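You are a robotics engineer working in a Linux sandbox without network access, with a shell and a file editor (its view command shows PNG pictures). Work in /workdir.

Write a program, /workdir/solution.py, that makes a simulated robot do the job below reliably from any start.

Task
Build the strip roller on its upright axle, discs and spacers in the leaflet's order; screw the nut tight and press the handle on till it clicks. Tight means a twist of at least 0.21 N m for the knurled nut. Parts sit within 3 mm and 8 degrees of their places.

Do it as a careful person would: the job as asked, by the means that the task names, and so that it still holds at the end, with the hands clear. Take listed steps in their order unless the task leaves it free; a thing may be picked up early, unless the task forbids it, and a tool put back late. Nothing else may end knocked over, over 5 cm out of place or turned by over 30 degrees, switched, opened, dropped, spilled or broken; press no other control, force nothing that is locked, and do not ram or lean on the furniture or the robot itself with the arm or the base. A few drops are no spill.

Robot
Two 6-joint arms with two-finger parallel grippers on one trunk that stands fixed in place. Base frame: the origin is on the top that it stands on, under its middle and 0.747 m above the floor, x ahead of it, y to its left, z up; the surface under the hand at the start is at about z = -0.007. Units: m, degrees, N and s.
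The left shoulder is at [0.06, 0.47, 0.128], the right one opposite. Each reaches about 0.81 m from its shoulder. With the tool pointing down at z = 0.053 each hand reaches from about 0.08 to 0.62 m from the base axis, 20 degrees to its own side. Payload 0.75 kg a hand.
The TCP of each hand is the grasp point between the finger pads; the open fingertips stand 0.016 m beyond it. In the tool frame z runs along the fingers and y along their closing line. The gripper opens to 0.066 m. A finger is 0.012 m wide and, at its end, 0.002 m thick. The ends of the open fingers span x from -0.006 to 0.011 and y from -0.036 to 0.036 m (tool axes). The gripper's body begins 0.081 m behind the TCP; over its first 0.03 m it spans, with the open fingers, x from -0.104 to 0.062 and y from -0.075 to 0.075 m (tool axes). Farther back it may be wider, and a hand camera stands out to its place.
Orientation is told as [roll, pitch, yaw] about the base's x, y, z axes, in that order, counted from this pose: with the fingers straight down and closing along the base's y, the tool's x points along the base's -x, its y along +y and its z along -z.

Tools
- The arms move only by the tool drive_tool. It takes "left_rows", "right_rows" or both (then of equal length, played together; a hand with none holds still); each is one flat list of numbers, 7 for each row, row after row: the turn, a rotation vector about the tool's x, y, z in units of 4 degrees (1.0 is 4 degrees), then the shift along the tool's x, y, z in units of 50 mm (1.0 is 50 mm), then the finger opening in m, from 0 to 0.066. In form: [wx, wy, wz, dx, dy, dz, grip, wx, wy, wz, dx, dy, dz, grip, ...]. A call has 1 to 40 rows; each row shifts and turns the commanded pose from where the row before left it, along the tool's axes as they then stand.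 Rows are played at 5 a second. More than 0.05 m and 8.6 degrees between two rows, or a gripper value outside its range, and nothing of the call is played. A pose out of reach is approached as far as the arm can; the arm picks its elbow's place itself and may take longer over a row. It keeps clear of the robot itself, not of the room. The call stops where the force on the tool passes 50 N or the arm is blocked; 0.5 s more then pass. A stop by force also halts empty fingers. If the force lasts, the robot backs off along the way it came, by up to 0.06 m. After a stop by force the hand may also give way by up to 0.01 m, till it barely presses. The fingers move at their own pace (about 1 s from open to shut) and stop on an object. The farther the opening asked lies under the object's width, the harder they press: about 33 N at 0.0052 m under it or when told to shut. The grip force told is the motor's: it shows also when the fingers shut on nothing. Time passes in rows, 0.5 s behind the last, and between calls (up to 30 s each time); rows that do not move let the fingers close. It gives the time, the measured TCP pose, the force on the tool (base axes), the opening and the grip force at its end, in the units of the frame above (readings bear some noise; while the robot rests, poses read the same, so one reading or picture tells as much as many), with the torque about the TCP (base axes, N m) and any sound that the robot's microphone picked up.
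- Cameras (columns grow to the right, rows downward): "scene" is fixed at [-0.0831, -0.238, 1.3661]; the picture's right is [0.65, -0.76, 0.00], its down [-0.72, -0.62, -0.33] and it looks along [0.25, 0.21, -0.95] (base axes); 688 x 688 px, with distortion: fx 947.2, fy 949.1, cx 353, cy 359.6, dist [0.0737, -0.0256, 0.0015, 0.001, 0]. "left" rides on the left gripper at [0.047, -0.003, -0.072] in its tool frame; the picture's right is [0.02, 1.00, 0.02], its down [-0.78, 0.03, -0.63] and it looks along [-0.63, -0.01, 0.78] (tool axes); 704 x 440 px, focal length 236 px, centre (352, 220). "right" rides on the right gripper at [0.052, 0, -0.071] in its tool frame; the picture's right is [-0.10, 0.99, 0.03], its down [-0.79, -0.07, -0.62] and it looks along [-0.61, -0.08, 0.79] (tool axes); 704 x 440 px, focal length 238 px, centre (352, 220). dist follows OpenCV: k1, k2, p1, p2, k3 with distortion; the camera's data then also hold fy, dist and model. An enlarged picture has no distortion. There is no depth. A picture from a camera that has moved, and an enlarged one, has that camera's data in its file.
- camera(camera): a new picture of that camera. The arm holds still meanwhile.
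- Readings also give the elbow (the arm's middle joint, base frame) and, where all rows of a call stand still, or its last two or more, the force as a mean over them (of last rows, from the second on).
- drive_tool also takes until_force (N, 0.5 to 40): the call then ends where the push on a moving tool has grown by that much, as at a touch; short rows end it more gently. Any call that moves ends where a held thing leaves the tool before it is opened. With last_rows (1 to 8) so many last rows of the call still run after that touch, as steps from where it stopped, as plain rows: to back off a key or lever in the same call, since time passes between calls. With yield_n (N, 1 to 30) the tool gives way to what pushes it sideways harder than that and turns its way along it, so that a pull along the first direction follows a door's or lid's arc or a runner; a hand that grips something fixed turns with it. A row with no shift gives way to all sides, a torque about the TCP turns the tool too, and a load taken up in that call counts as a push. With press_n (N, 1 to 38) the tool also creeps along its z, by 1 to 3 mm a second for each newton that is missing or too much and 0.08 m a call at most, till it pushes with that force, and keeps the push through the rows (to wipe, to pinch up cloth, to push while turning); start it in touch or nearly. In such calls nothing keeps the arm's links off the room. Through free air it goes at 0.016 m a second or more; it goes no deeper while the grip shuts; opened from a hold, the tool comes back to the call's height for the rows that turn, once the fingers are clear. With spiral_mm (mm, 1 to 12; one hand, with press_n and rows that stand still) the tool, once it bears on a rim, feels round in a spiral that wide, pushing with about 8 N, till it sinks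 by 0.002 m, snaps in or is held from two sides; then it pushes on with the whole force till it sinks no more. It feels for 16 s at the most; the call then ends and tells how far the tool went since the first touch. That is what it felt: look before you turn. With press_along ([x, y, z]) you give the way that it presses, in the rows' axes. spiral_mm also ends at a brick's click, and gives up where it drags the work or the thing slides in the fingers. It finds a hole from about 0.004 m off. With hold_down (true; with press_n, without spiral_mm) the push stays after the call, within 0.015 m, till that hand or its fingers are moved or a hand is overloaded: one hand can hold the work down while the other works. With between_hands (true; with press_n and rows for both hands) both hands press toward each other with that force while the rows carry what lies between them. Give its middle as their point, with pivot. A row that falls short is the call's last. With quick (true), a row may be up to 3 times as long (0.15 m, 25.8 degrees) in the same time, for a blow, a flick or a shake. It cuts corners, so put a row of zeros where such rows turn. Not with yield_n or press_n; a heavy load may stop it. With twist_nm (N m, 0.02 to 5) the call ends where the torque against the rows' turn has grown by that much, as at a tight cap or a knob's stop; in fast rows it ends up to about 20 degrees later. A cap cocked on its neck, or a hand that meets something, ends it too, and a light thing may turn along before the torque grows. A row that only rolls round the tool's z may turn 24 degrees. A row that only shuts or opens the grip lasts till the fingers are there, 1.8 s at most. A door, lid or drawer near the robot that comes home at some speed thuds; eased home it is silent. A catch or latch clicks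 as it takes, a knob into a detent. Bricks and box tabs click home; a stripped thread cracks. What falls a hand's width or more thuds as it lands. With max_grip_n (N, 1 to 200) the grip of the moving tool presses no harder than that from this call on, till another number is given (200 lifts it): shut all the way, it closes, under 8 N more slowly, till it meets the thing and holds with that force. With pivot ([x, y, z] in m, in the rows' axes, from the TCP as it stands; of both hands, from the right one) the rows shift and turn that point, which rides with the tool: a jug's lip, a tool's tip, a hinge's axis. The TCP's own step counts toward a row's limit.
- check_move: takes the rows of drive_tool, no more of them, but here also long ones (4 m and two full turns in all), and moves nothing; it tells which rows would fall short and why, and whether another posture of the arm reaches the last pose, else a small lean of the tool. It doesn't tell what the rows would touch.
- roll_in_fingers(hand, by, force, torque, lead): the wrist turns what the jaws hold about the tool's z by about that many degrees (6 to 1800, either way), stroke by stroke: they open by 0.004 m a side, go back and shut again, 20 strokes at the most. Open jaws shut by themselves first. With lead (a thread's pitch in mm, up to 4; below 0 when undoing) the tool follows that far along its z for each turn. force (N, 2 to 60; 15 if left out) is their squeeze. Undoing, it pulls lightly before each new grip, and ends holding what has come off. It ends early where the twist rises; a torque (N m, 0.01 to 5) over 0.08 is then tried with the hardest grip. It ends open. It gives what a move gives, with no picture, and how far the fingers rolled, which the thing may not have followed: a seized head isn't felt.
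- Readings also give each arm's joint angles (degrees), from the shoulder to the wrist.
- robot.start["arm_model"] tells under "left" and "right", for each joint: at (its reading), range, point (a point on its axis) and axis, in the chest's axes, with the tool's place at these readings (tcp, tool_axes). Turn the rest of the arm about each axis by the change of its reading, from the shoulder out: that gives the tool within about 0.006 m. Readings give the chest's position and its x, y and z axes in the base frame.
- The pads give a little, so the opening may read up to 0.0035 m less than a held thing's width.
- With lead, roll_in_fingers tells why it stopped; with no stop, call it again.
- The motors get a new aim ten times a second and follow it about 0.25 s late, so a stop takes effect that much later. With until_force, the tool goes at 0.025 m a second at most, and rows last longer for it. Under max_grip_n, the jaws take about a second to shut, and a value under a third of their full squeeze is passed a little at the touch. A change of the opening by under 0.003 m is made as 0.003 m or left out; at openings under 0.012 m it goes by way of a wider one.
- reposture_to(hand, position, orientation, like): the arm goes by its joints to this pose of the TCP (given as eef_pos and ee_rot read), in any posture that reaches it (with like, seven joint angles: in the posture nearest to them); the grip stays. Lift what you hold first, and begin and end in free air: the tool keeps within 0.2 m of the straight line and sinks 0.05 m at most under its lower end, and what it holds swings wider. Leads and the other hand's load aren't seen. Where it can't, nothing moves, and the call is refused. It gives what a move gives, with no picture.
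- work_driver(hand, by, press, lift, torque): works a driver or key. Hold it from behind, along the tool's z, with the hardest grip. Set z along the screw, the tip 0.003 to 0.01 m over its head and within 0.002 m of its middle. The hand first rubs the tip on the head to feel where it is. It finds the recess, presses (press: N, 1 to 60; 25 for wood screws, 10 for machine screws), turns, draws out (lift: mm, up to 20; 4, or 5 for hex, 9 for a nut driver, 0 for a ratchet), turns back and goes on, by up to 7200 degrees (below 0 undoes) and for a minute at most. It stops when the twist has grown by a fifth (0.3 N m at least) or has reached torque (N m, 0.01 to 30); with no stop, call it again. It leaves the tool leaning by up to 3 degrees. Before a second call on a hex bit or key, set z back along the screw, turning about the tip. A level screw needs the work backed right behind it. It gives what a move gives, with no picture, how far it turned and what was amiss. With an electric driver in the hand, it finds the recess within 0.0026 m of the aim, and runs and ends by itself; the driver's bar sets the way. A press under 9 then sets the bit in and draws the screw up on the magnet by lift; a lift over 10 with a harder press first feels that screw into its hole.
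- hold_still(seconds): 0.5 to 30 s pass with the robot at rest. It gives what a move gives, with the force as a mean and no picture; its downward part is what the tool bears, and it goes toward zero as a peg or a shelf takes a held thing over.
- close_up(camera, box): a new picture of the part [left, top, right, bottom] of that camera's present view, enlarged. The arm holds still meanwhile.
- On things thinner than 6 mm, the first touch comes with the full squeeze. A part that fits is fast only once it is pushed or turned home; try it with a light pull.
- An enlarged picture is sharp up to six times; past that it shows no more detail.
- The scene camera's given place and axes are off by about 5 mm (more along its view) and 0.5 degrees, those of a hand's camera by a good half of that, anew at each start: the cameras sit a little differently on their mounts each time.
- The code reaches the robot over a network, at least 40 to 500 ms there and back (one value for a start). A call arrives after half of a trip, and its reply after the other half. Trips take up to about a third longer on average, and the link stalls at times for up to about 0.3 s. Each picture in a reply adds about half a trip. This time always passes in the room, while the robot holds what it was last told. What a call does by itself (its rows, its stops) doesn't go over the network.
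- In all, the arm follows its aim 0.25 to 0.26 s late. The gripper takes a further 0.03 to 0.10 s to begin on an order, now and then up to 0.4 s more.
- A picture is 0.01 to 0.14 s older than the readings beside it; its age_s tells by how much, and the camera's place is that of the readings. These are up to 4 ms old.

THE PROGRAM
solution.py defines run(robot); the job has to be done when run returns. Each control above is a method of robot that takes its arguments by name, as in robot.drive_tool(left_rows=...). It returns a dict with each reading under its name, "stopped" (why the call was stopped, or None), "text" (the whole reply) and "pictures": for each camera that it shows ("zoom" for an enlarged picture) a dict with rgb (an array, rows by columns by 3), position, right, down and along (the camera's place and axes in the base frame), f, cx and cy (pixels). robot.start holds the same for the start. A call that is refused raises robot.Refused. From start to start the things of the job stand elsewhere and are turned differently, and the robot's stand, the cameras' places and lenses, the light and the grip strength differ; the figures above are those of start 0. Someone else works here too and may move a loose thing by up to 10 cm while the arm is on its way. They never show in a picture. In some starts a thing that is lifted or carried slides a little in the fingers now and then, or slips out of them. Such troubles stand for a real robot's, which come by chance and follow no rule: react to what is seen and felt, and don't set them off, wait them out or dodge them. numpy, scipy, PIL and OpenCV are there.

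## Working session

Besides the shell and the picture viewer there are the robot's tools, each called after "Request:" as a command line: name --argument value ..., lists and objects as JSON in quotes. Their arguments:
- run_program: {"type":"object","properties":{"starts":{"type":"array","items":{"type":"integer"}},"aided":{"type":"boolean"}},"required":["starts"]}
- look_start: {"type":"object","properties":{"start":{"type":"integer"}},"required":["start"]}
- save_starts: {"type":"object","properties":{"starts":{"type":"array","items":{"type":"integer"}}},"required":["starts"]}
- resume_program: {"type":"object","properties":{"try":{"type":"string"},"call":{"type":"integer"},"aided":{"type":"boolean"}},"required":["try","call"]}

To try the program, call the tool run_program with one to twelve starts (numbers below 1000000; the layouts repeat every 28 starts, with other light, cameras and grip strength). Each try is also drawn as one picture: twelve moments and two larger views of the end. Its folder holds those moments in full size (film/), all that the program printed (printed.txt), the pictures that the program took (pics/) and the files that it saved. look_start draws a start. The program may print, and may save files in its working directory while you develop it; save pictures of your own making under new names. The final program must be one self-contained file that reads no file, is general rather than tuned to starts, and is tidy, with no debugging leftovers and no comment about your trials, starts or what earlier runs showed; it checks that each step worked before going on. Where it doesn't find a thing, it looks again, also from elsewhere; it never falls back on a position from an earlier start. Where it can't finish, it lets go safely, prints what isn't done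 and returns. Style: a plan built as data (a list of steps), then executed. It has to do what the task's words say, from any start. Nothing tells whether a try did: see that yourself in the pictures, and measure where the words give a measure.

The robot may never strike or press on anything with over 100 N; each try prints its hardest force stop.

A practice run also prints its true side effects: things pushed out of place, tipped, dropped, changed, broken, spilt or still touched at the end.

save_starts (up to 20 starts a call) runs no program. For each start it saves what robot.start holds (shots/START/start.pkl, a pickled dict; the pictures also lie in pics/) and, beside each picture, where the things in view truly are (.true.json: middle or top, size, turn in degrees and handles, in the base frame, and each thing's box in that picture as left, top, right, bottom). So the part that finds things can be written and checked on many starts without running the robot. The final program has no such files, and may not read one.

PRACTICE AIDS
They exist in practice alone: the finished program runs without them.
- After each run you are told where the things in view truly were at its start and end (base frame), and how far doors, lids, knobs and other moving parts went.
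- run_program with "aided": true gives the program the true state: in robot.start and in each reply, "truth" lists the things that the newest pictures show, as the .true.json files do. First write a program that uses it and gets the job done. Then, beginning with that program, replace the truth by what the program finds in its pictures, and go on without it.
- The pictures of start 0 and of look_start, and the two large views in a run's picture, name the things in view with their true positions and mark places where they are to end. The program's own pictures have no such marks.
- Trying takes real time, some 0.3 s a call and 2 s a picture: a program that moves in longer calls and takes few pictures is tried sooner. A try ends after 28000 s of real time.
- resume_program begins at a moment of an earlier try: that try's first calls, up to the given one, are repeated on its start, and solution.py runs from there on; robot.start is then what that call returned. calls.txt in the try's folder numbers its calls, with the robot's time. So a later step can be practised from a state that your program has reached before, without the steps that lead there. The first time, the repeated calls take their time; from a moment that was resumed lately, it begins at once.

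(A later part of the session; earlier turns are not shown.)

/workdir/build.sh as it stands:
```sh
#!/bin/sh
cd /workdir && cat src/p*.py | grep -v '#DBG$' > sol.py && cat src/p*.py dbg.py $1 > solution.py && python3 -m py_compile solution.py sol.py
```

Request:
run_program --starts '[232,178,162,115]' --aided true

```text
start 232: the program ran to its end; ended at 1907 s after 900 calls; force stops 0; side effects: none; picture: runs/030_start232/film.png
truly, at the start (base frame, m): end collar middle [0.286, -0.043, -0.001], turned 124.0 degrees; fluted disc middle [0.267, 0.12, 0.016], turned -103.0 degrees; wide spacer middle [0.129, -0.194, 0.007], turned 64.0 degrees; fluted disc middle [0.261, 0.196, 0.016], turned -89.0 degrees; narrow spacer middle [0.37, -0.133, 0.001], turned -25.0 degrees; fluted disc middle [0.258, 0.273, 0.016], turned -99.0 degrees; narrow spacer middle [0.483, -0.157, 0.001], turned 177.0 degrees; fluted disc middle [0.347, 0.123, 0.016], turned 107.0 degrees; wide spacer middle [0.438, -0.138, 0.007], turned -115.0 degrees; fluted disc middle [0.343, 0.201, 0.016], turned 105.0 degrees; narrow spacer middle [0.317, -0.084, 0.001], turned -45.0 degrees; fluted disc middle [0.338, 0.279, 0.016], turned 100.0 degrees; narrow spacer middle [0.219, 0.05, 0.001], turned 108.0 degrees; fluted disc middle [0.428, 0.131, 0.016], turned 110.0 degrees; end collar middle [0.442, -0.024, -0.001], turned -7.0 degrees; knurled nut middle [0.451, 0.032, 0.0], turned -117.0 degrees
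truly, at the end (base frame, m): fluted disc middle [0.382, -0.043, 0.133], turned -147.0 degrees; wide spacer middle [0.382, -0.044, 0.165], turned -76.0 degrees; fluted disc middle [0.382, -0.044, 0.18], turned -111.0 degrees; fluted disc middle [0.382, -0.044, 0.215], turned 130.0 degrees; fluted disc middle [0.381, -0.044, 0.086], turned 126.0 degrees; fluted disc middle [0.382, -0.044, 0.15], turned 155.0 degrees; narrow spacer middle [0.382, -0.043, 0.124], turned 23.0 degrees; fluted disc middle [0.382, -0.044, 0.198], turned -161.0 degrees; narrow spacer middle [0.381, -0.043, 0.206], turned 49.0 degrees; fluted disc middle [0.381, -0.043, 0.116], turned -169.0 degrees; end collar middle [0.382, -0.044, 0.222], turned -149.0 degrees; knurled nut middle [0.382, -0.043, 0.231], turned -41.0 degrees; roller handle middle [0.382, -0.043, 0.271], turned 91.0 degrees; press barrel middle [0.49, -0.545, 0.056], turned -129.0 degrees; press lid middle [0.369, -0.452, 0.004], turned -34.0 degrees; star die middle [0.246, -0.488, 0.0], turned -32.0 degrees
The strip roller is built.

start 178: the program ran to its end; ended at 1742 s after 816 calls; force stops 0; side effects: none; picture: runs/030_start178/film.png
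truly, at the start (base frame, m): end collar middle [0.18, -0.075, 0.0], turned 122.0 degrees; fluted disc middle [0.218, 0.158, 0.018], turned 115.0 degrees; wide spacer middle [0.216, 0.052, 0.009], turned 20.0 degrees; fluted disc middle [0.201, 0.235, 0.018], turned -83.0 degrees; narrow spacer middle [0.288, -0.108, 0.003], turned 33.0 degrees; fluted disc middle [0.188, 0.316, 0.018], turned 106.0 degrees; narrow spacer middle [0.341, -0.132, 0.003], turned 68.0 degrees; fluted disc middle [0.298, 0.174, 0.018], turned -68.0 degrees; wide spacer middle [0.241, -0.218, 0.009], turned 109.0 degrees; fluted disc middle [0.283, 0.253, 0.018], turned 85.0 degrees; narrow spacer middle [0.317, -0.262, 0.003], turned -23.0 degrees; fluted disc middle [0.267, 0.33, 0.018], turned -86.0 degrees; narrow spacer middle [0.442, -0.255, 0.003], turned -138.0 degrees; fluted disc middle [0.381, 0.19, 0.018], turned 89.0 degrees; end collar middle [0.422, 0.079, 0.0], turned -92.0 degrees; knurled nut middle [0.437, -0.158, 0.002], turned -150.0 degrees
truly, at the end (base frame, m): end collar middle [0.357, 0.051, 0.083], turned 177.0 degrees; fluted disc middle [0.358, 0.05, 0.139], turned 22.0 degrees; fluted disc middle [0.357, 0.05, 0.188], turned 161.0 degrees; fluted disc middle [0.357, 0.051, 0.224], turned -5.0 degrees; narrow spacer middle [0.357, 0.05, 0.148], turned 55.0 degrees; fluted disc middle [0.357, 0.05, 0.09], turned -165.0 degrees; wide spacer middle [0.357, 0.051, 0.173], turned 136.0 degrees; fluted disc middle [0.357, 0.05, 0.157], turned -148.0 degrees; narrow spacer middle [0.357, 0.05, 0.197], turned -129.0 degrees; fluted disc middle [0.357, 0.05, 0.206], turned -2.0 degrees; narrow spacer middle [0.357, 0.05, 0.215], turned -25.0 degrees; fluted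 disc middle [0.357, 0.05, 0.121], turned 167.0 degrees; end collar middle [0.357, 0.051, 0.231], turned -165.0 degrees; knurled nut middle [0.357, 0.05, 0.241], turned -49.0 degrees; roller handle middle [0.357, 0.05, 0.282], turned -89.0 degrees; press barrel middle [0.44, -0.394, 0.052], turned -84.0 degrees
The strip roller is built.

start 162: the program ran to its end; ended at 1660 s after 935 calls; force stops 0; side effects: none; picture: runs/030_start162/film.png
truly, at the start (base frame, m): end collar middle [0.287, 0.007, -0.003], turned -145.0 degrees; fluted disc middle [0.237, 0.08, 0.015], turned -95.0 degrees; wide spacer middle [0.416, 0.01, 0.006], turned -131.0 degrees; fluted disc middle [0.236, 0.162, 0.015], turned -92.0 degrees; narrow spacer middle [0.157, -0.082, 0.0], turned 94.0 degrees; fluted disc middle [0.236, 0.24, 0.015], turned -76.0 degrees; narrow spacer middle [0.435, -0.183, 0.0], turned 164.0 degrees; fluted disc middle [0.319, 0.078, 0.015], turned -91.0 degrees; wide spacer middle [0.267, -0.348, 0.006], turned -109.0 degrees; fluted disc middle [0.32, 0.159, 0.015], turned 62.0 degrees; narrow spacer middle [0.305, -0.17, 0.0], turned 73.0 degrees; fluted disc middle [0.319, 0.241, 0.015], turned -76.0 degrees; narrow spacer middle [0.22, -0.187, 0.0], turned 62.0 degrees; fluted disc middle [0.405, 0.079, 0.015], turned 99.0 degrees; end collar middle [0.43, -0.054, -0.003], turned -97.0 degrees; knurled nut middle [0.168, -0.015, -0.001], turned -13.0 degrees
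truly, at the end (base frame, m): end collar middle [0.349, -0.047, 0.082], turned 19.0 degrees; fluted disc middle [0.349, -0.047, 0.138], turned -143.0 degrees; wide spacer middle [0.348, -0.047, 0.104], turned -59.0 degrees; fluted disc middle [0.349, -0.047, 0.188], turned -115.0 degrees; narrow spacer middle [0.349, -0.047, 0.215], turned -33.0 degrees; fluted disc middle [0.349, -0.047, 0.225], turned 57.0 degrees; fluted disc middle [0.349, -0.047, 0.089], turned -52.0 degrees; wide spacer middle [0.348, -0.047, 0.172], turned 18.0 degrees; fluted disc middle [0.348, -0.047, 0.157], turned -168.0 degrees; narrow spacer middle [0.349, -0.047, 0.129], turned -29.0 degrees; fluted disc middle [0.348, -0.047, 0.206], turned 22.0 degrees; fluted disc middle [0.349, -0.047, 0.12], turned 135.0 degrees; end collar middle [0.348, -0.047, 0.232], turned -102.0 degrees; knurled nut middle [0.349, -0.047, 0.242], turned 165.0 degrees; roller handle middle [0.349, -0.047, 0.283], turned -178.0 degrees; press barrel middle [0.422, -0.493, 0.05], turned -64.0 degrees
The strip roller is built.

start 115: the program ran to its end; ended at 1536 s after 791 calls; force stops 0; side effects: none; picture: runs/030_start115/film.png
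truly, at the start (base frame, m): end collar middle [0.391, -0.166, 0.001], turned 108.0 degrees; fluted disc middle [0.266, 0.213, 0.017], turned 110.0 degrees; wide spacer middle [0.237, -0.022, 0.009], turned -35.0 degrees; fluted disc middle [0.276, 0.282, 0.017], turned 75.0 degrees; narrow spacer middle [0.23, -0.203, 0.003], turned -76.0 degrees; fluted disc middle [0.284, 0.352, 0.017], turned -77.0 degrees; narrow spacer middle [0.33, -0.085, 0.003], turned -79.0 degrees; fluted disc middle [0.34, 0.205, 0.017], turned 74.0 degrees; wide spacer middle [0.411, -0.006, 0.009], turned -177.0 degrees; fluted disc middle [0.346, 0.273, 0.017], turned -87.0 degrees; narrow spacer middle [0.215, -0.288, 0.003], turned -141.0 degrees; fluted disc middle [0.357, 0.343, 0.017], turned 83.0 degrees; narrow spacer middle [0.222, 0.1, 0.003], turned 130.0 degrees; fluted disc middle [0.412, 0.195, 0.017], turned -82.0 degrees; end collar middle [0.335, -0.247, 0.001], turned 78.0 degrees; knurled nut middle [0.455, -0.068, 0.003], turned 178.0 degrees
truly, at the end (base frame, m): end collar middle [0.341, 0.04, 0.074], turned 14.0 degrees; fluted disc middle [0.341, 0.04, 0.123], turned -3.0 degrees; wide spacer middle [0.341, 0.04, 0.153], turned -69.0 degrees; fluted disc middle [0.341, 0.039, 0.166], turned -58.0 degrees; narrow spacer middle [0.341, 0.04, 0.174], turned 179.0 degrees; fluted disc middle [0.341, 0.04, 0.198], turned 138.0 degrees; narrow spacer middle [0.341, 0.04, 0.115], turned 177.0 degrees; fluted disc middle [0.341, 0.04, 0.08], turned -37.0 degrees; wide spacer middle [0.341, 0.04, 0.094], turned 98.0 degrees; fluted disc middle [0.341, 0.04, 0.139], turned -33.0 degrees; narrow spacer middle [0.341, 0.039, 0.19], turned 114.0 degrees; fluted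 disc middle [0.341, 0.039, 0.182], turned 149.0 degrees; narrow spacer middle [0.341, 0.04, 0.131], turned 37.0 degrees; fluted disc middle [0.341, 0.04, 0.107], turned -18.0 degrees; end collar middle [0.341, 0.04, 0.204], turned -5.0 degrees; knurled nut middle [0.341, 0.04, 0.213], turned 42.0 degrees
The strip roller is built.
```

```bash
cd /workdir && ./build.sh && cp sol.py solution.py && grep -n "DBG\|say(\|snap(\|save(\|oops\|pickle\|open(\|truth" solution.py; wc -l solution.py; python -c "import ast;ast.parse(open('solution.py').read())"; ls runs | tail -20
```

```text
2404 solution.py
023_start92
023_start93
023_start94
023_start95
024_start92
025_start92
027_start106
027_start148
028_start106
028_start148
029_start117
029_start121
029_start134
029_start150
029_start176
029_start204
030_start115
030_start162
030_start178
030_start232
```

```bash
cd /workdir && sed -n 1,520p solution.py
```

```text
"""Builds the strip roller on its upright axle.

The arms' readings are off by millimetres and degrees, so the program first maps the table and
calibrates both arms against that map with their own cameras. It then reads the leaflet, writes
the job down as a list of steps, and carries them out, checking each one before the next.
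"""
import contextlib
import itertools
import re
from dataclasses import dataclass, field
from functools import cached_property, lru_cache

import cv2
import numpy as np
from scipy import ndimage
from scipy.sparse.csgraph import dijkstra
from scipy.spatial import ConvexHull, cKDTree
from scipy.spatial.transform import Rotation

# ----------------------------------------------------------------------------- geometry

X, Y, Z = np.eye(3)
DOWN = FLIP = np.diag([-1.0, 1.0, -1.0])
DEG = np.pi / 180


class Trouble(Exception):
    """Something did not go as planned."""


class NoWay(Trouble):
    """A hand cannot get to a place without touching something."""


def rot(vector):
    return Rotation.from_rotvec(vector).as_matrix()


def rotvec(matrix):
    return Rotation.from_matrix(matrix).as_rotvec()


def norm(v):
    return np.linalg.norm(v, axis=-1)


def unit(v):
    return v / (norm(v)[..., None] + 1e-12)


def wrap(angle, period=2 * np.pi):
    return (angle + period / 2) % period - period / 2


def angle_between(a, b):
    return np.arctan2(norm(np.cross(a, b)), np.sum(a * b, axis=-1))


def swing(a, b):
    """The shortest rotation that takes direction a to direction b."""
    return rot(unit(np.cross(a, b) + 1e-9 * X) * angle_between(a, b))


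def about(axis, angle):
    """Rotations about the coordinate axis 0, 1 or 2, for any array of angles."""
    i, j = (axis + 1) % 3, (axis + 2) % 3
    m = np.zeros(np.shape(angle) + (3, 3))
    m[..., axis, axis] = 1
    m[..., i, i] = m[..., j, j] = np.cos(angle)
    m[..., j, i] = np.sin(angle)
    m[..., i, j] = -m[..., j, i]
    return m


def attitude(yaw, lean):
    """Tool axes with a level closing line and the fingers leaning toward the heading yaw."""
    return about(2, yaw) @ about(1, -np.asarray(lean)) @ DOWN


def heading(angle):
    return np.stack([np.cos(angle), np.sin(angle), np.zeros(np.shape(angle))], axis=-1)


def bearing_of(v):
    return np.arctan2(v[1], v[0])


def circle(radius, z=0.0, count=48):
    return heading(np.linspace(0, 2 * np.pi, count, endpoint=False)) * radius + z * Z


def lattice(low, high, step):
    """Points that fill a box, at most step apart, as an array with one axis for each direction."""
    axes = [np.linspace(a, b, int(np.ceil((b - a) / step - 1e-6)) + 1) for a, b in zip(low, high)]
    return np.stack(np.meshgrid(*axes, indexing="ij"), axis=-1)


def box_points(low, high, step):
    return lattice(low, high, step).reshape(-1, len(low))


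def apply(R, v):
    return (R @ np.asarray(v)[..., None])[..., 0]


# ----------------------------------------------------------------------------- the arms

UPPER_ARM = np.array([0.05955, 0.0, 0.3])
FOREARM = 0.3
HAND = 0.19975
OPEN = 0.066
TIP = np.array([0.0, 0.0, 0.016])
JOINTS = [0, 1, 3, 4, 5, 6]


class Arm:
    """One arm's true kinematics, and how its readings differ from them."""

    def __init__(self, name, start):
        model = start["arm_model"][name]
        self.name, self.white, self.width = name, np.ones(3), OPEN
        self.shoulder = np.add(model["point"][1], np.round(start["chest position"], 3))
        self.side = np.sign(self.shoulder[1])
        mirror = model["axis"][0][2]
        self.limits = np.sort(np.radians(model["range"])[JOINTS].T * [mirror, 1, 1, mirror, 1, mirror], axis=0)
        p, R = self.read_pose(start)
        c, C = picture_pose(start["pictures"][name])
        self.mount = R.T @ (c - p), R.T @ C
        # The errors: joint offsets, shift and tilt of the base, turn and shift of the camera on its mount.
        self.spread = np.r_[np.radians([1.5, 1, 1, 4, 3, 4]), 0.006, 0.006, 0.002, [0.5 * DEG] * 2,
                            [0.3 * DEG] * 3, [0.003] * 3]
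        self.prior, self.errors = np.zeros((2, len(self.spread)))

    def read_pose(self, reply):
        R = Rotation.from_euler("xyz", reply[self.name + "_ee_rot"], degrees=True).as_matrix()
        return np.array(reply[self.name + "_eef_pos"]), R @ DOWN

    def links(self, q):
        """Elbow, wrist, TCP and tool axes for joint angles of any leading shape."""
        q = np.moveaxis(np.asarray(q), -1, 0)
        waist = about(2, q[0])
        fore = waist @ about(1, q[1] + q[2])
        elbow = self.shoulder + waist @ about(1, q[1]) @ UPPER_ARM
        wrist = elbow + FOREARM * fore[..., 2]
        R = fore @ about(2, q[3]) @ about(1, q[4]) @ about(2, q[5])
        return elbow, wrist, wrist + HAND * R[..., 2], R

    def forward(self, q):
        return self.links(q)[2:]

    def inverse(self, p, R):
        """Elbow-up joint angles; those of a stretched arm where the pose is out of reach."""
        w = p - HAND * R[..., 2] - self.shoulder
        upper, kink = norm(UPPER_ARM), np.arctan2(UPPER_ARM[0], UPPER_ARM[2])
        bend = np.arccos(np.clip((norm(w) ** 2 - upper ** 2 - FOREARM ** 2) / (2 * upper * FOREARM), -1, 1))
        waist = np.arctan2(w[..., 1], w[..., 0])
        lift = np.arctan2(norm(w[..., :2]), w[..., 2])
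        lift = lift - np.arctan2(FOREARM * np.sin(bend), upper + FOREARM * np.cos(bend))
        W = np.swapaxes(about(2, waist) @ about(1, lift + bend), -1, -2) @ R
        return np.stack([waist, lift - kink, bend + kink,
                         np.arctan2(W[..., 1, 2], W[..., 0, 2]),
                         np.arccos(np.clip(W[..., 2, 2], -1, 1)),
                         np.arctan2(W[..., 2, 1], -W[..., 2, 0])], axis=-1)

    def joints_at(self, reading):
        """The true joint angles at a pose read as position and rotation vector."""
        tilt = rot(np.r_[self.errors[9:11], 0])
        p = (reading[..., :3] - self.shoulder) @ tilt.T + self.shoulder + self.errors[6:9]
        return self.inverse(p, tilt @ rot(reading[..., 3:])) + self.errors[:6]

    def as_read(self, q):
        """The pose that is read at true joint angles."""
        tilt = rot(np.r_[self.errors[9:11], 0])
        p, R = self.forward(q - self.errors[:6])
        return (p - self.shoulder - self.errors[6:9]) @ tilt + self.shoulder, tilt.T @ R

    def true_mount(self):
        turn = rot(self.errors[-6:-3])
        return TIP + turn @ (self.mount[0] + self.errors[-3:] - TIP), turn @ self.mount[1]

    def camera_pose(self, reading):
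        (p, R), (c, C) = self.forward(self.joints_at(reading)), self.true_mount()
        return p + R @ c, R @ C

    def reading_of(self, picture):
        c, C = picture_pose(picture)
        R = C @ self.mount[1].T
        return np.r_[c - R @ self.mount[0], rotvec(R)]


class SceneCamera:
    """The fixed camera, with the same interface as an arm that carries one."""

    def __init__(self, start):
        self.name, self.white, self.width = "scene", np.ones(3), None
        self.given = picture_pose(start["pictures"]["scene"])
        self.spread = np.r_[[0.5 * DEG] * 3, [0.006] * 3]
        self.prior, self.errors = np.zeros((2, len(self.spread)))

    def camera_pose(self, _reading):
        return self.given[0] + self.errors[3:], rot(self.errors[:3]) @ self.given[1]

    def reading_of(self, _picture):
        return np.zeros(6)


def picture_pose(picture):
    axes = np.array([picture["right"], picture["down"], picture["along"]], float).T
    return np.array(picture["position"], float), rot(rotvec(axes))


# ----------------------------------------------------------------------------- the kit
# Nominal sizes; the whole kit is larger or smaller by one factor, which is measured.


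@dataclass(frozen=True)
class Shape:
    """A part with a bore along its z axis, centred on its middle."""
    radius: float
    height: float
    bore: float
    mouth: float  # the bore's radius where it meets a face
    colour: str
    bevel: tuple = (0.0005, 0.0005)  # the width and depth of the outer edges' bevel
    ripple: float = 0.0  # how far the outline strays from a smooth one
    teeth: int = 0
    square: bool = False

    @property
    def weights(self):
        """How much brightness and the two colour tones count toward its edges."""
        return np.array([1.0 if self.colour == "plain" else 0.25, 1.0, 1.0], np.float32)

    @cached_property
    def hull(self):
        half, rings = self.height / 2, []
        for inset, z in ((self.bevel[0], half), (0, half - self.bevel[1])):
            ring = circle(self.radius - inset)
            if self.square:
                ring = circle(0.4 * self.radius - inset) @ about(2, 0.01)
                ring += np.sign(ring) * 0.6 * self.radius
            rings += [ring + z * Z, ring - z * Z]
        return np.vstack(rings)

    @cached_property
    def surface(self):
        rim, half = self.hull[96:144:2] * [1, 1, 0], self.height / 2
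        return np.vstack([rim + z * Z for z in lattice([-half], [half], 0.008)] + [rim[::2] / 2 + half * Z])

    @cached_property
    def toothed_rim(self):
        corners = circle(1.0, 0.0, 2 * self.teeth) * (self.radius + np.tile([[TOOTH], [-TOOTH]], (self.teeth, 1)))
        return np.hstack([corners, (corners + np.roll(corners, -1, axis=0)) / 2]).reshape(-1, 3)


SHAPES = {
    "disc": Shape(0.0272, 0.005, 0.0062, 0.0063, "plain", (0.018, 0.0014), ripple=0.0006, teeth=24),
    "narrow spacer": Shape(0.013, 0.012, 0.0058, 0.0065, "orange"),
    "wide spacer": Shape(0.013, 0.024, 0.0058, 0.0065, "green"),
    "collar": Shape(0.016, 0.008, 0.0058, 0.0065, "plain"),
    "nut": Shape(0.0138, 0.011, 0.0045, 0.0049, "yellow", ripple=0.0001),
    "handle": Shape(0.012, 0.0627, 0.005, 0.0055, "brown", (0.0018, 0.0018), ripple=0.0002, square=True),
}
TOOTH = 0.0011
PEG_SEAT = 0.018

# ----------------------------------------------------------------------------- pictures

# A wedge that holds one finger, in tool axes, with y counted from the finger's inner face.
FINGER_WEDGE = np.array([[-0.003, -0.001, 0.017], [0.009, -0.001, 0.017], [-0.003, 0.004, 0.017],
                         [0.009, 0.004, 0.017], [-0.024, -0.002, -0.066], [0.032, -0.001, -0.066],
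                         [-0.024, 0.04, -0.066], [0.024, 0.025, -0.05]])
TONES = np.array([[1 / 3, 1, 0.5], [1 / 3, -1, 0.5], [1 / 3, 0, -1]], np.float32)


class View:
    """A picture, and where its camera stood according to the present calibration."""

    def __init__(self, carrier, picture):
        self.carrier, self.picture, self.key = carrier, picture, object()
        self.reading = carrier.reading_of(picture)
        self.rgb = np.asarray(picture["rgb"])
        self.f = picture["f"]
        self.centre = np.array([picture["cx"], picture["cy"]]) - 0.5
        self.size = np.array(self.rgb.shape[1::-1])
        self.width = carrier.width
        self.update()

    def update(self):
        self.c, self.C = self.carrier.camera_pose(self.reading)
        return self

    @property
    def tool(self):
        return self.carrier.forward(self.carrier.joints_at(self.reading))

    def local(self, points):
        return (points - self.c) @ self.C

    def project(self, points):
        v = self.local(points)
        return v[..., :2] / np.maximum(v[..., 2:], 1e-3) * self.f + self.centre

    def rays(self, pixels):
        v = (np.asarray(pixels) - self.centre) / self.f
        return unit(np.concatenate([v, np.ones_like(v[..., :1])], axis=-1) @ self.C.T)

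    def on_plane(self, pixels, z):
        d = self.rays(pixels)
        return self.c + d * (z - self.c[2]) / np.minimum(d[..., 2:], -1e-3)

    def shows(self, pixels, margin=0):
        return np.all((pixels >= margin) & (pixels <= self.size - 1 - margin), axis=-1)

    @cached_property
    def fingers(self):
        """The pixels that the hand's own fingers cover."""
        mask = np.zeros(self.rgb.shape[:2], np.uint8)
        for side in (-1, 1) if self.width is not None else ():
            p, R = self.tool
            corners = (FINGER_WEDGE + self.width / 2 * Y) * [1, side, 1] @ R.T + p
            cv2.fillConvexPoly(mask, cv2.convexHull(self.update().project(corners).astype(np.int32)), 1)
        return mask > 0

    def sees(self, points):
        """Whether points lie in the picture and not behind a finger."""
        pixels = self.project(points)
        seen = self.shows(pixels, 2)
        if self.width is None:
            return seen
        p, R = self.tool
        u = (pixels * seen[..., None]).astype(int)
        return seen & ~(self.fingers[u[..., 1], u[..., 0]] & (np.abs((points - p) @ R[:, 1]) > self.width / 2 + 0.004))

    def pixel_size(self, point):
        return max(self.local(point)[2], 1e-3) / self.f

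    @property
    @lru_cache(maxsize=6)
    def tones(self):
        """White-balanced log brightness, red against green, and yellow against blue."""
        image = cv2.GaussianBlur(self.rgb.astype(np.float32), (0, 0), 0.7) / self.carrier.white
        return np.log(image + 10).astype(np.float32) @ TONES

    def sample(self, pixels):
        grid = np.asarray(pixels, np.float32).reshape(-1, pixels.shape[-2], 2)
        values = cv2.remap(self.tones, grid, None, cv2.INTER_LINEAR, borderMode=cv2.BORDER_REPLICATE)
        return values.reshape(pixels.shape[:-1] + (3,))


def white_of(views):
    """The colour that a camera gives the grey table top."""
    grid = box_points([0.1, -0.4, 0], [0.55, 0.4, 0], 0.015)
    colours = []
    for view in views:
        u = view.project(grid[view.sees(grid)]).astype(int)
        colours.append(cv2.blur(view.rgb, (5, 5))[u[:, 1], u[:, 0]] + 1.0)
    colours = np.vstack(colours)
    level = colours.mean(axis=1)
    return np.median((colours / level[:, None])[level > 0.6 * np.percentile(level, 85)], axis=0)


def colour_mask(tones, colour):
    red, yellow = tones[..., 1], tones[..., 2]
    strength, hue = np.hypot(red, yellow), np.degrees(np.arctan2(yellow, red))
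    if colour == "plain":
        return strength < 0.22
    if colour == "green":
        return (strength > 0.3) & (red < -0.25) & (yellow > 0.35 * red)
    return (strength > 0.3) & (hue > 15) & (hue < 105)


def blobs(view, colour):
    """Connected patches of one colour family, each as an array of pixels."""
    labels, _ = ndimage.label(colour_mask(view.tones, colour))
    for index, where in enumerate(ndimage.find_objects(labels), 1):
        rows, columns = np.nonzero(labels[where] == index)
        if len(rows) >= 6:
            yield np.c_[columns + where[1].start, rows + where[0].start].astype(float)


# ----------------------------------------------------------------------------- fitting edges

def outline(view, points, count):
    """Evenly spaced points on the outline of a convex body, with outward picture normals."""
    pixels = view.project(points)
    order = cv2.convexHull(pixels.astype(np.float32), returnPoints=False)[:, 0]
    order = np.r_[order, order[0]]
    steps = np.diff(pixels[order], axis=0)
    along = np.r_[0, np.cumsum(norm(steps) + 1e-9)]
    at = (np.arange(count) + 0.5) / count * along[-1]
    k = np.searchsorted(along, at) - 1
    share = ((at - along[k]) / (along[k + 1] - along[k]))[:, None]
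    return (points[order[k]] * (1 - share) + points[order[k + 1]] * share,
            unit(steps[k][:, ::-1] * [1, -1]))


def segment(view, a, b, count):
    """Points along a straight edge, with their picture normals."""
    points = np.linspace(a, b, count)
    return points, unit((view.project(points + 1e-3 * (b - a)) - view.project(points))[:, ::-1] * [1, -1])


def loop(view, corners, keep=...):
    """The middles of a closed line's pieces, with their picture normals."""
    following = np.roll(corners, -1, axis=0)
    normals = unit((view.project(following) - view.project(corners))[:, ::-1] * [1, -1])
    return (corners + following)[keep] / 2, normals[keep]


OUTLINE, FACE, TEETH = range(3)


def part_edges(view, shape, scale, p, R, detail):
    """The edges that a camera sees of a part: its outline alone, its nearer face too, or even its teeth."""
    def placed(points):
        return scale * points @ R.T + p

    eye = (view.c - p) @ R / scale
    outward = np.sign(eye[2]) * Z
    face = shape.height / 2 * outward
    pieces = [outline(view, placed(shape.hull), 101)]
    if detail != OUTLINE and not shape.square and unit(eye - face) @ outward > 0.15:
        rim = shape.toothed_rim if detail == TEETH else circle(shape.radius - shape.bevel[0], 0.0, 72)
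        near = np.sum(unit(rim) * unit((eye - rim) * [1, 1, 0]), axis=1) > 0.5
        if detail == TEETH:
            edge = face - shape.bevel[1] * outward
            pieces = [loop(view, placed(rim + edge)), loop(view, placed(rim - edge), near)]
        elif not shape.teeth:
            pieces.append(loop(view, placed(rim + face), near))
        pieces.append(loop(view, placed(circle(shape.mouth, 0.0, 32) + face)))
    return tuple(map(np.vstack, zip(*pieces)))


def find_edges(view, pixels, normals, reach, weights):
    """The most likely edge within reach pixels across each sample, and how far it can be trusted (0 to 1)."""
    step = max(0.25, reach / 40)
    half, lag = int(np.ceil(reach / step)), int(np.ceil(1.0 / step))
    offsets = np.arange(-half - lag, half + lag + 1) * step
    line = pixels[:, None] + offsets[None, :, None] * normals[:, None]
    tones = sum(view.sample(line + k * normals[:, None, ::-1] * [1, -1]) for k in (-1, 0, 1)) / 3
    rows, offsets = np.arange(len(pixels)), offsets[lag + 1:-lag - 1]

    def peak(values, preference):
        strength = norm((values[:, 2 * lag:] - values[:, :-2 * lag]) * weights)
        before, at, after = strength[:, :-2], strength[:, 1:-1], strength[:, 2:]
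        peaks = at * (at >= before) * (at >= after)
        k = np.argmax(peaks * preference, axis=1)
        nudge = np.clip(0.5 * (after - before) / np.maximum(2 * at - before - after, 1e-6), -1, 1)
        return k, offsets[k] + step * nudge[rows, k], peaks[rows, k]

    k, offset, strength = peak(tones, np.exp(-(offsets / reach) ** 2))
    # On a log scale a blurred edge seems shifted to its dark side, so it is placed on a linear one.
    linear = np.exp((tones - tones[rows, k + lag + 1, None]) @ np.linalg.inv(TONES)) @ TONES
    offset = peak(linear, 1 / (1 + ((offsets - offset[:, None]) / (2 * lag * step)) ** 4))[1]
    found = pixels + offset[:, None] * normals
    return found, np.clip(strength / 0.05 - 0.5, 0, 1) * view.shows(found, 2)


def fit_edges(views, model, spread, reach, weights=1.0, ripple=0.0):
    """Adjusts a few parameters from zero till the model's edges lie on the pictures' edges.

    model(view, x) gives a function from parameters to sample points, and the samples' normals.
    Returns the parameters and the share of the samples in view that found their edge.
    """
    spread = np.asarray(spread, float)
    x, support = np.zeros(len(spread)), 0.0
    for span in np.maximum(np.geomspace(reach, 0.0005, 4), 0.0005 + 2.5 * ripple).repeat(2):
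        rows, gaps, trust, tolerance, shown = [], [], [], [], 0
        for view in views:
            place, normals = model(view, x)
            points = place(x)
            pixels, size = view.project(points), view.pixel_size(points.mean(axis=0))
            found, good = find_edges(view, pixels, normals, max(span / size, 2.0), weights)
            moves = [view.project(place(x + 0.01 * d)) - pixels for d in np.diag(spread)]
            rows.append(100 * np.sum(np.array(moves) * normals, axis=2).T)
            gaps.append(np.sum((found - pixels) * normals, axis=1))
            seen = view.sees(points)
            trust.append(good * seen)
            tolerance.append(np.full(len(good), max(0.4 * span / size, 0.6)))
            shown += seen.sum()
        J, gap, trust, tolerance = np.vstack(rows), *map(np.concatenate, (gaps, trust, tolerance))
        step = np.zeros(len(x))
        for _ in range(6):
            w = trust / (tolerance ** 2 + (gap - J @ step) ** 2)
            step = np.linalg.solve(J.T * w @ J + np.eye(len(x)), J.T @ (w * gap) - x / spread)
        x = x + step * spread
        support = np.sum(trust * (np.abs(gap - J @ step) < 1.5 * tolerance)) / max(shown, 0.6 * len(gap))
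    return x, support


def fit_part(views, kind, scale, p, R, reach, shifts=np.eye(3) * 0.02, turns=(), detail=OUTLINE):
    """Fits a part's edges, free to shift along and turn about the given vectors."""
    shape = SHAPES[kind]
    shifts, turns = np.reshape(shifts, (-1, 3)), np.reshape(turns, (-1, 3))

    def pose(x):
        return p + x[:len(shifts)] @ shifts, rot(x[len(shifts):] @ turns) @ R

    def model(view, x):
        c, C = pose(x)
        points, normals = part_edges(view, shape, scale, c, C, detail)
        body = (points - c) @ C

        def place(y):
            c, C = pose(y)
            return body @ C.T + c
        return place, normals

    ripple = shape.ripple * (detail != TEETH)
    x, support = fit_edges(views, model, np.ones(len(shifts) + len(turns)), reach, shape.weights, ripple)
    return *pose(x), support


def ranked(fits):
    """Poses given as (place, axes, score), the best first."""
    return sorted(fits, key=lambda fit: -fit[2])


def best_of(fits):
```

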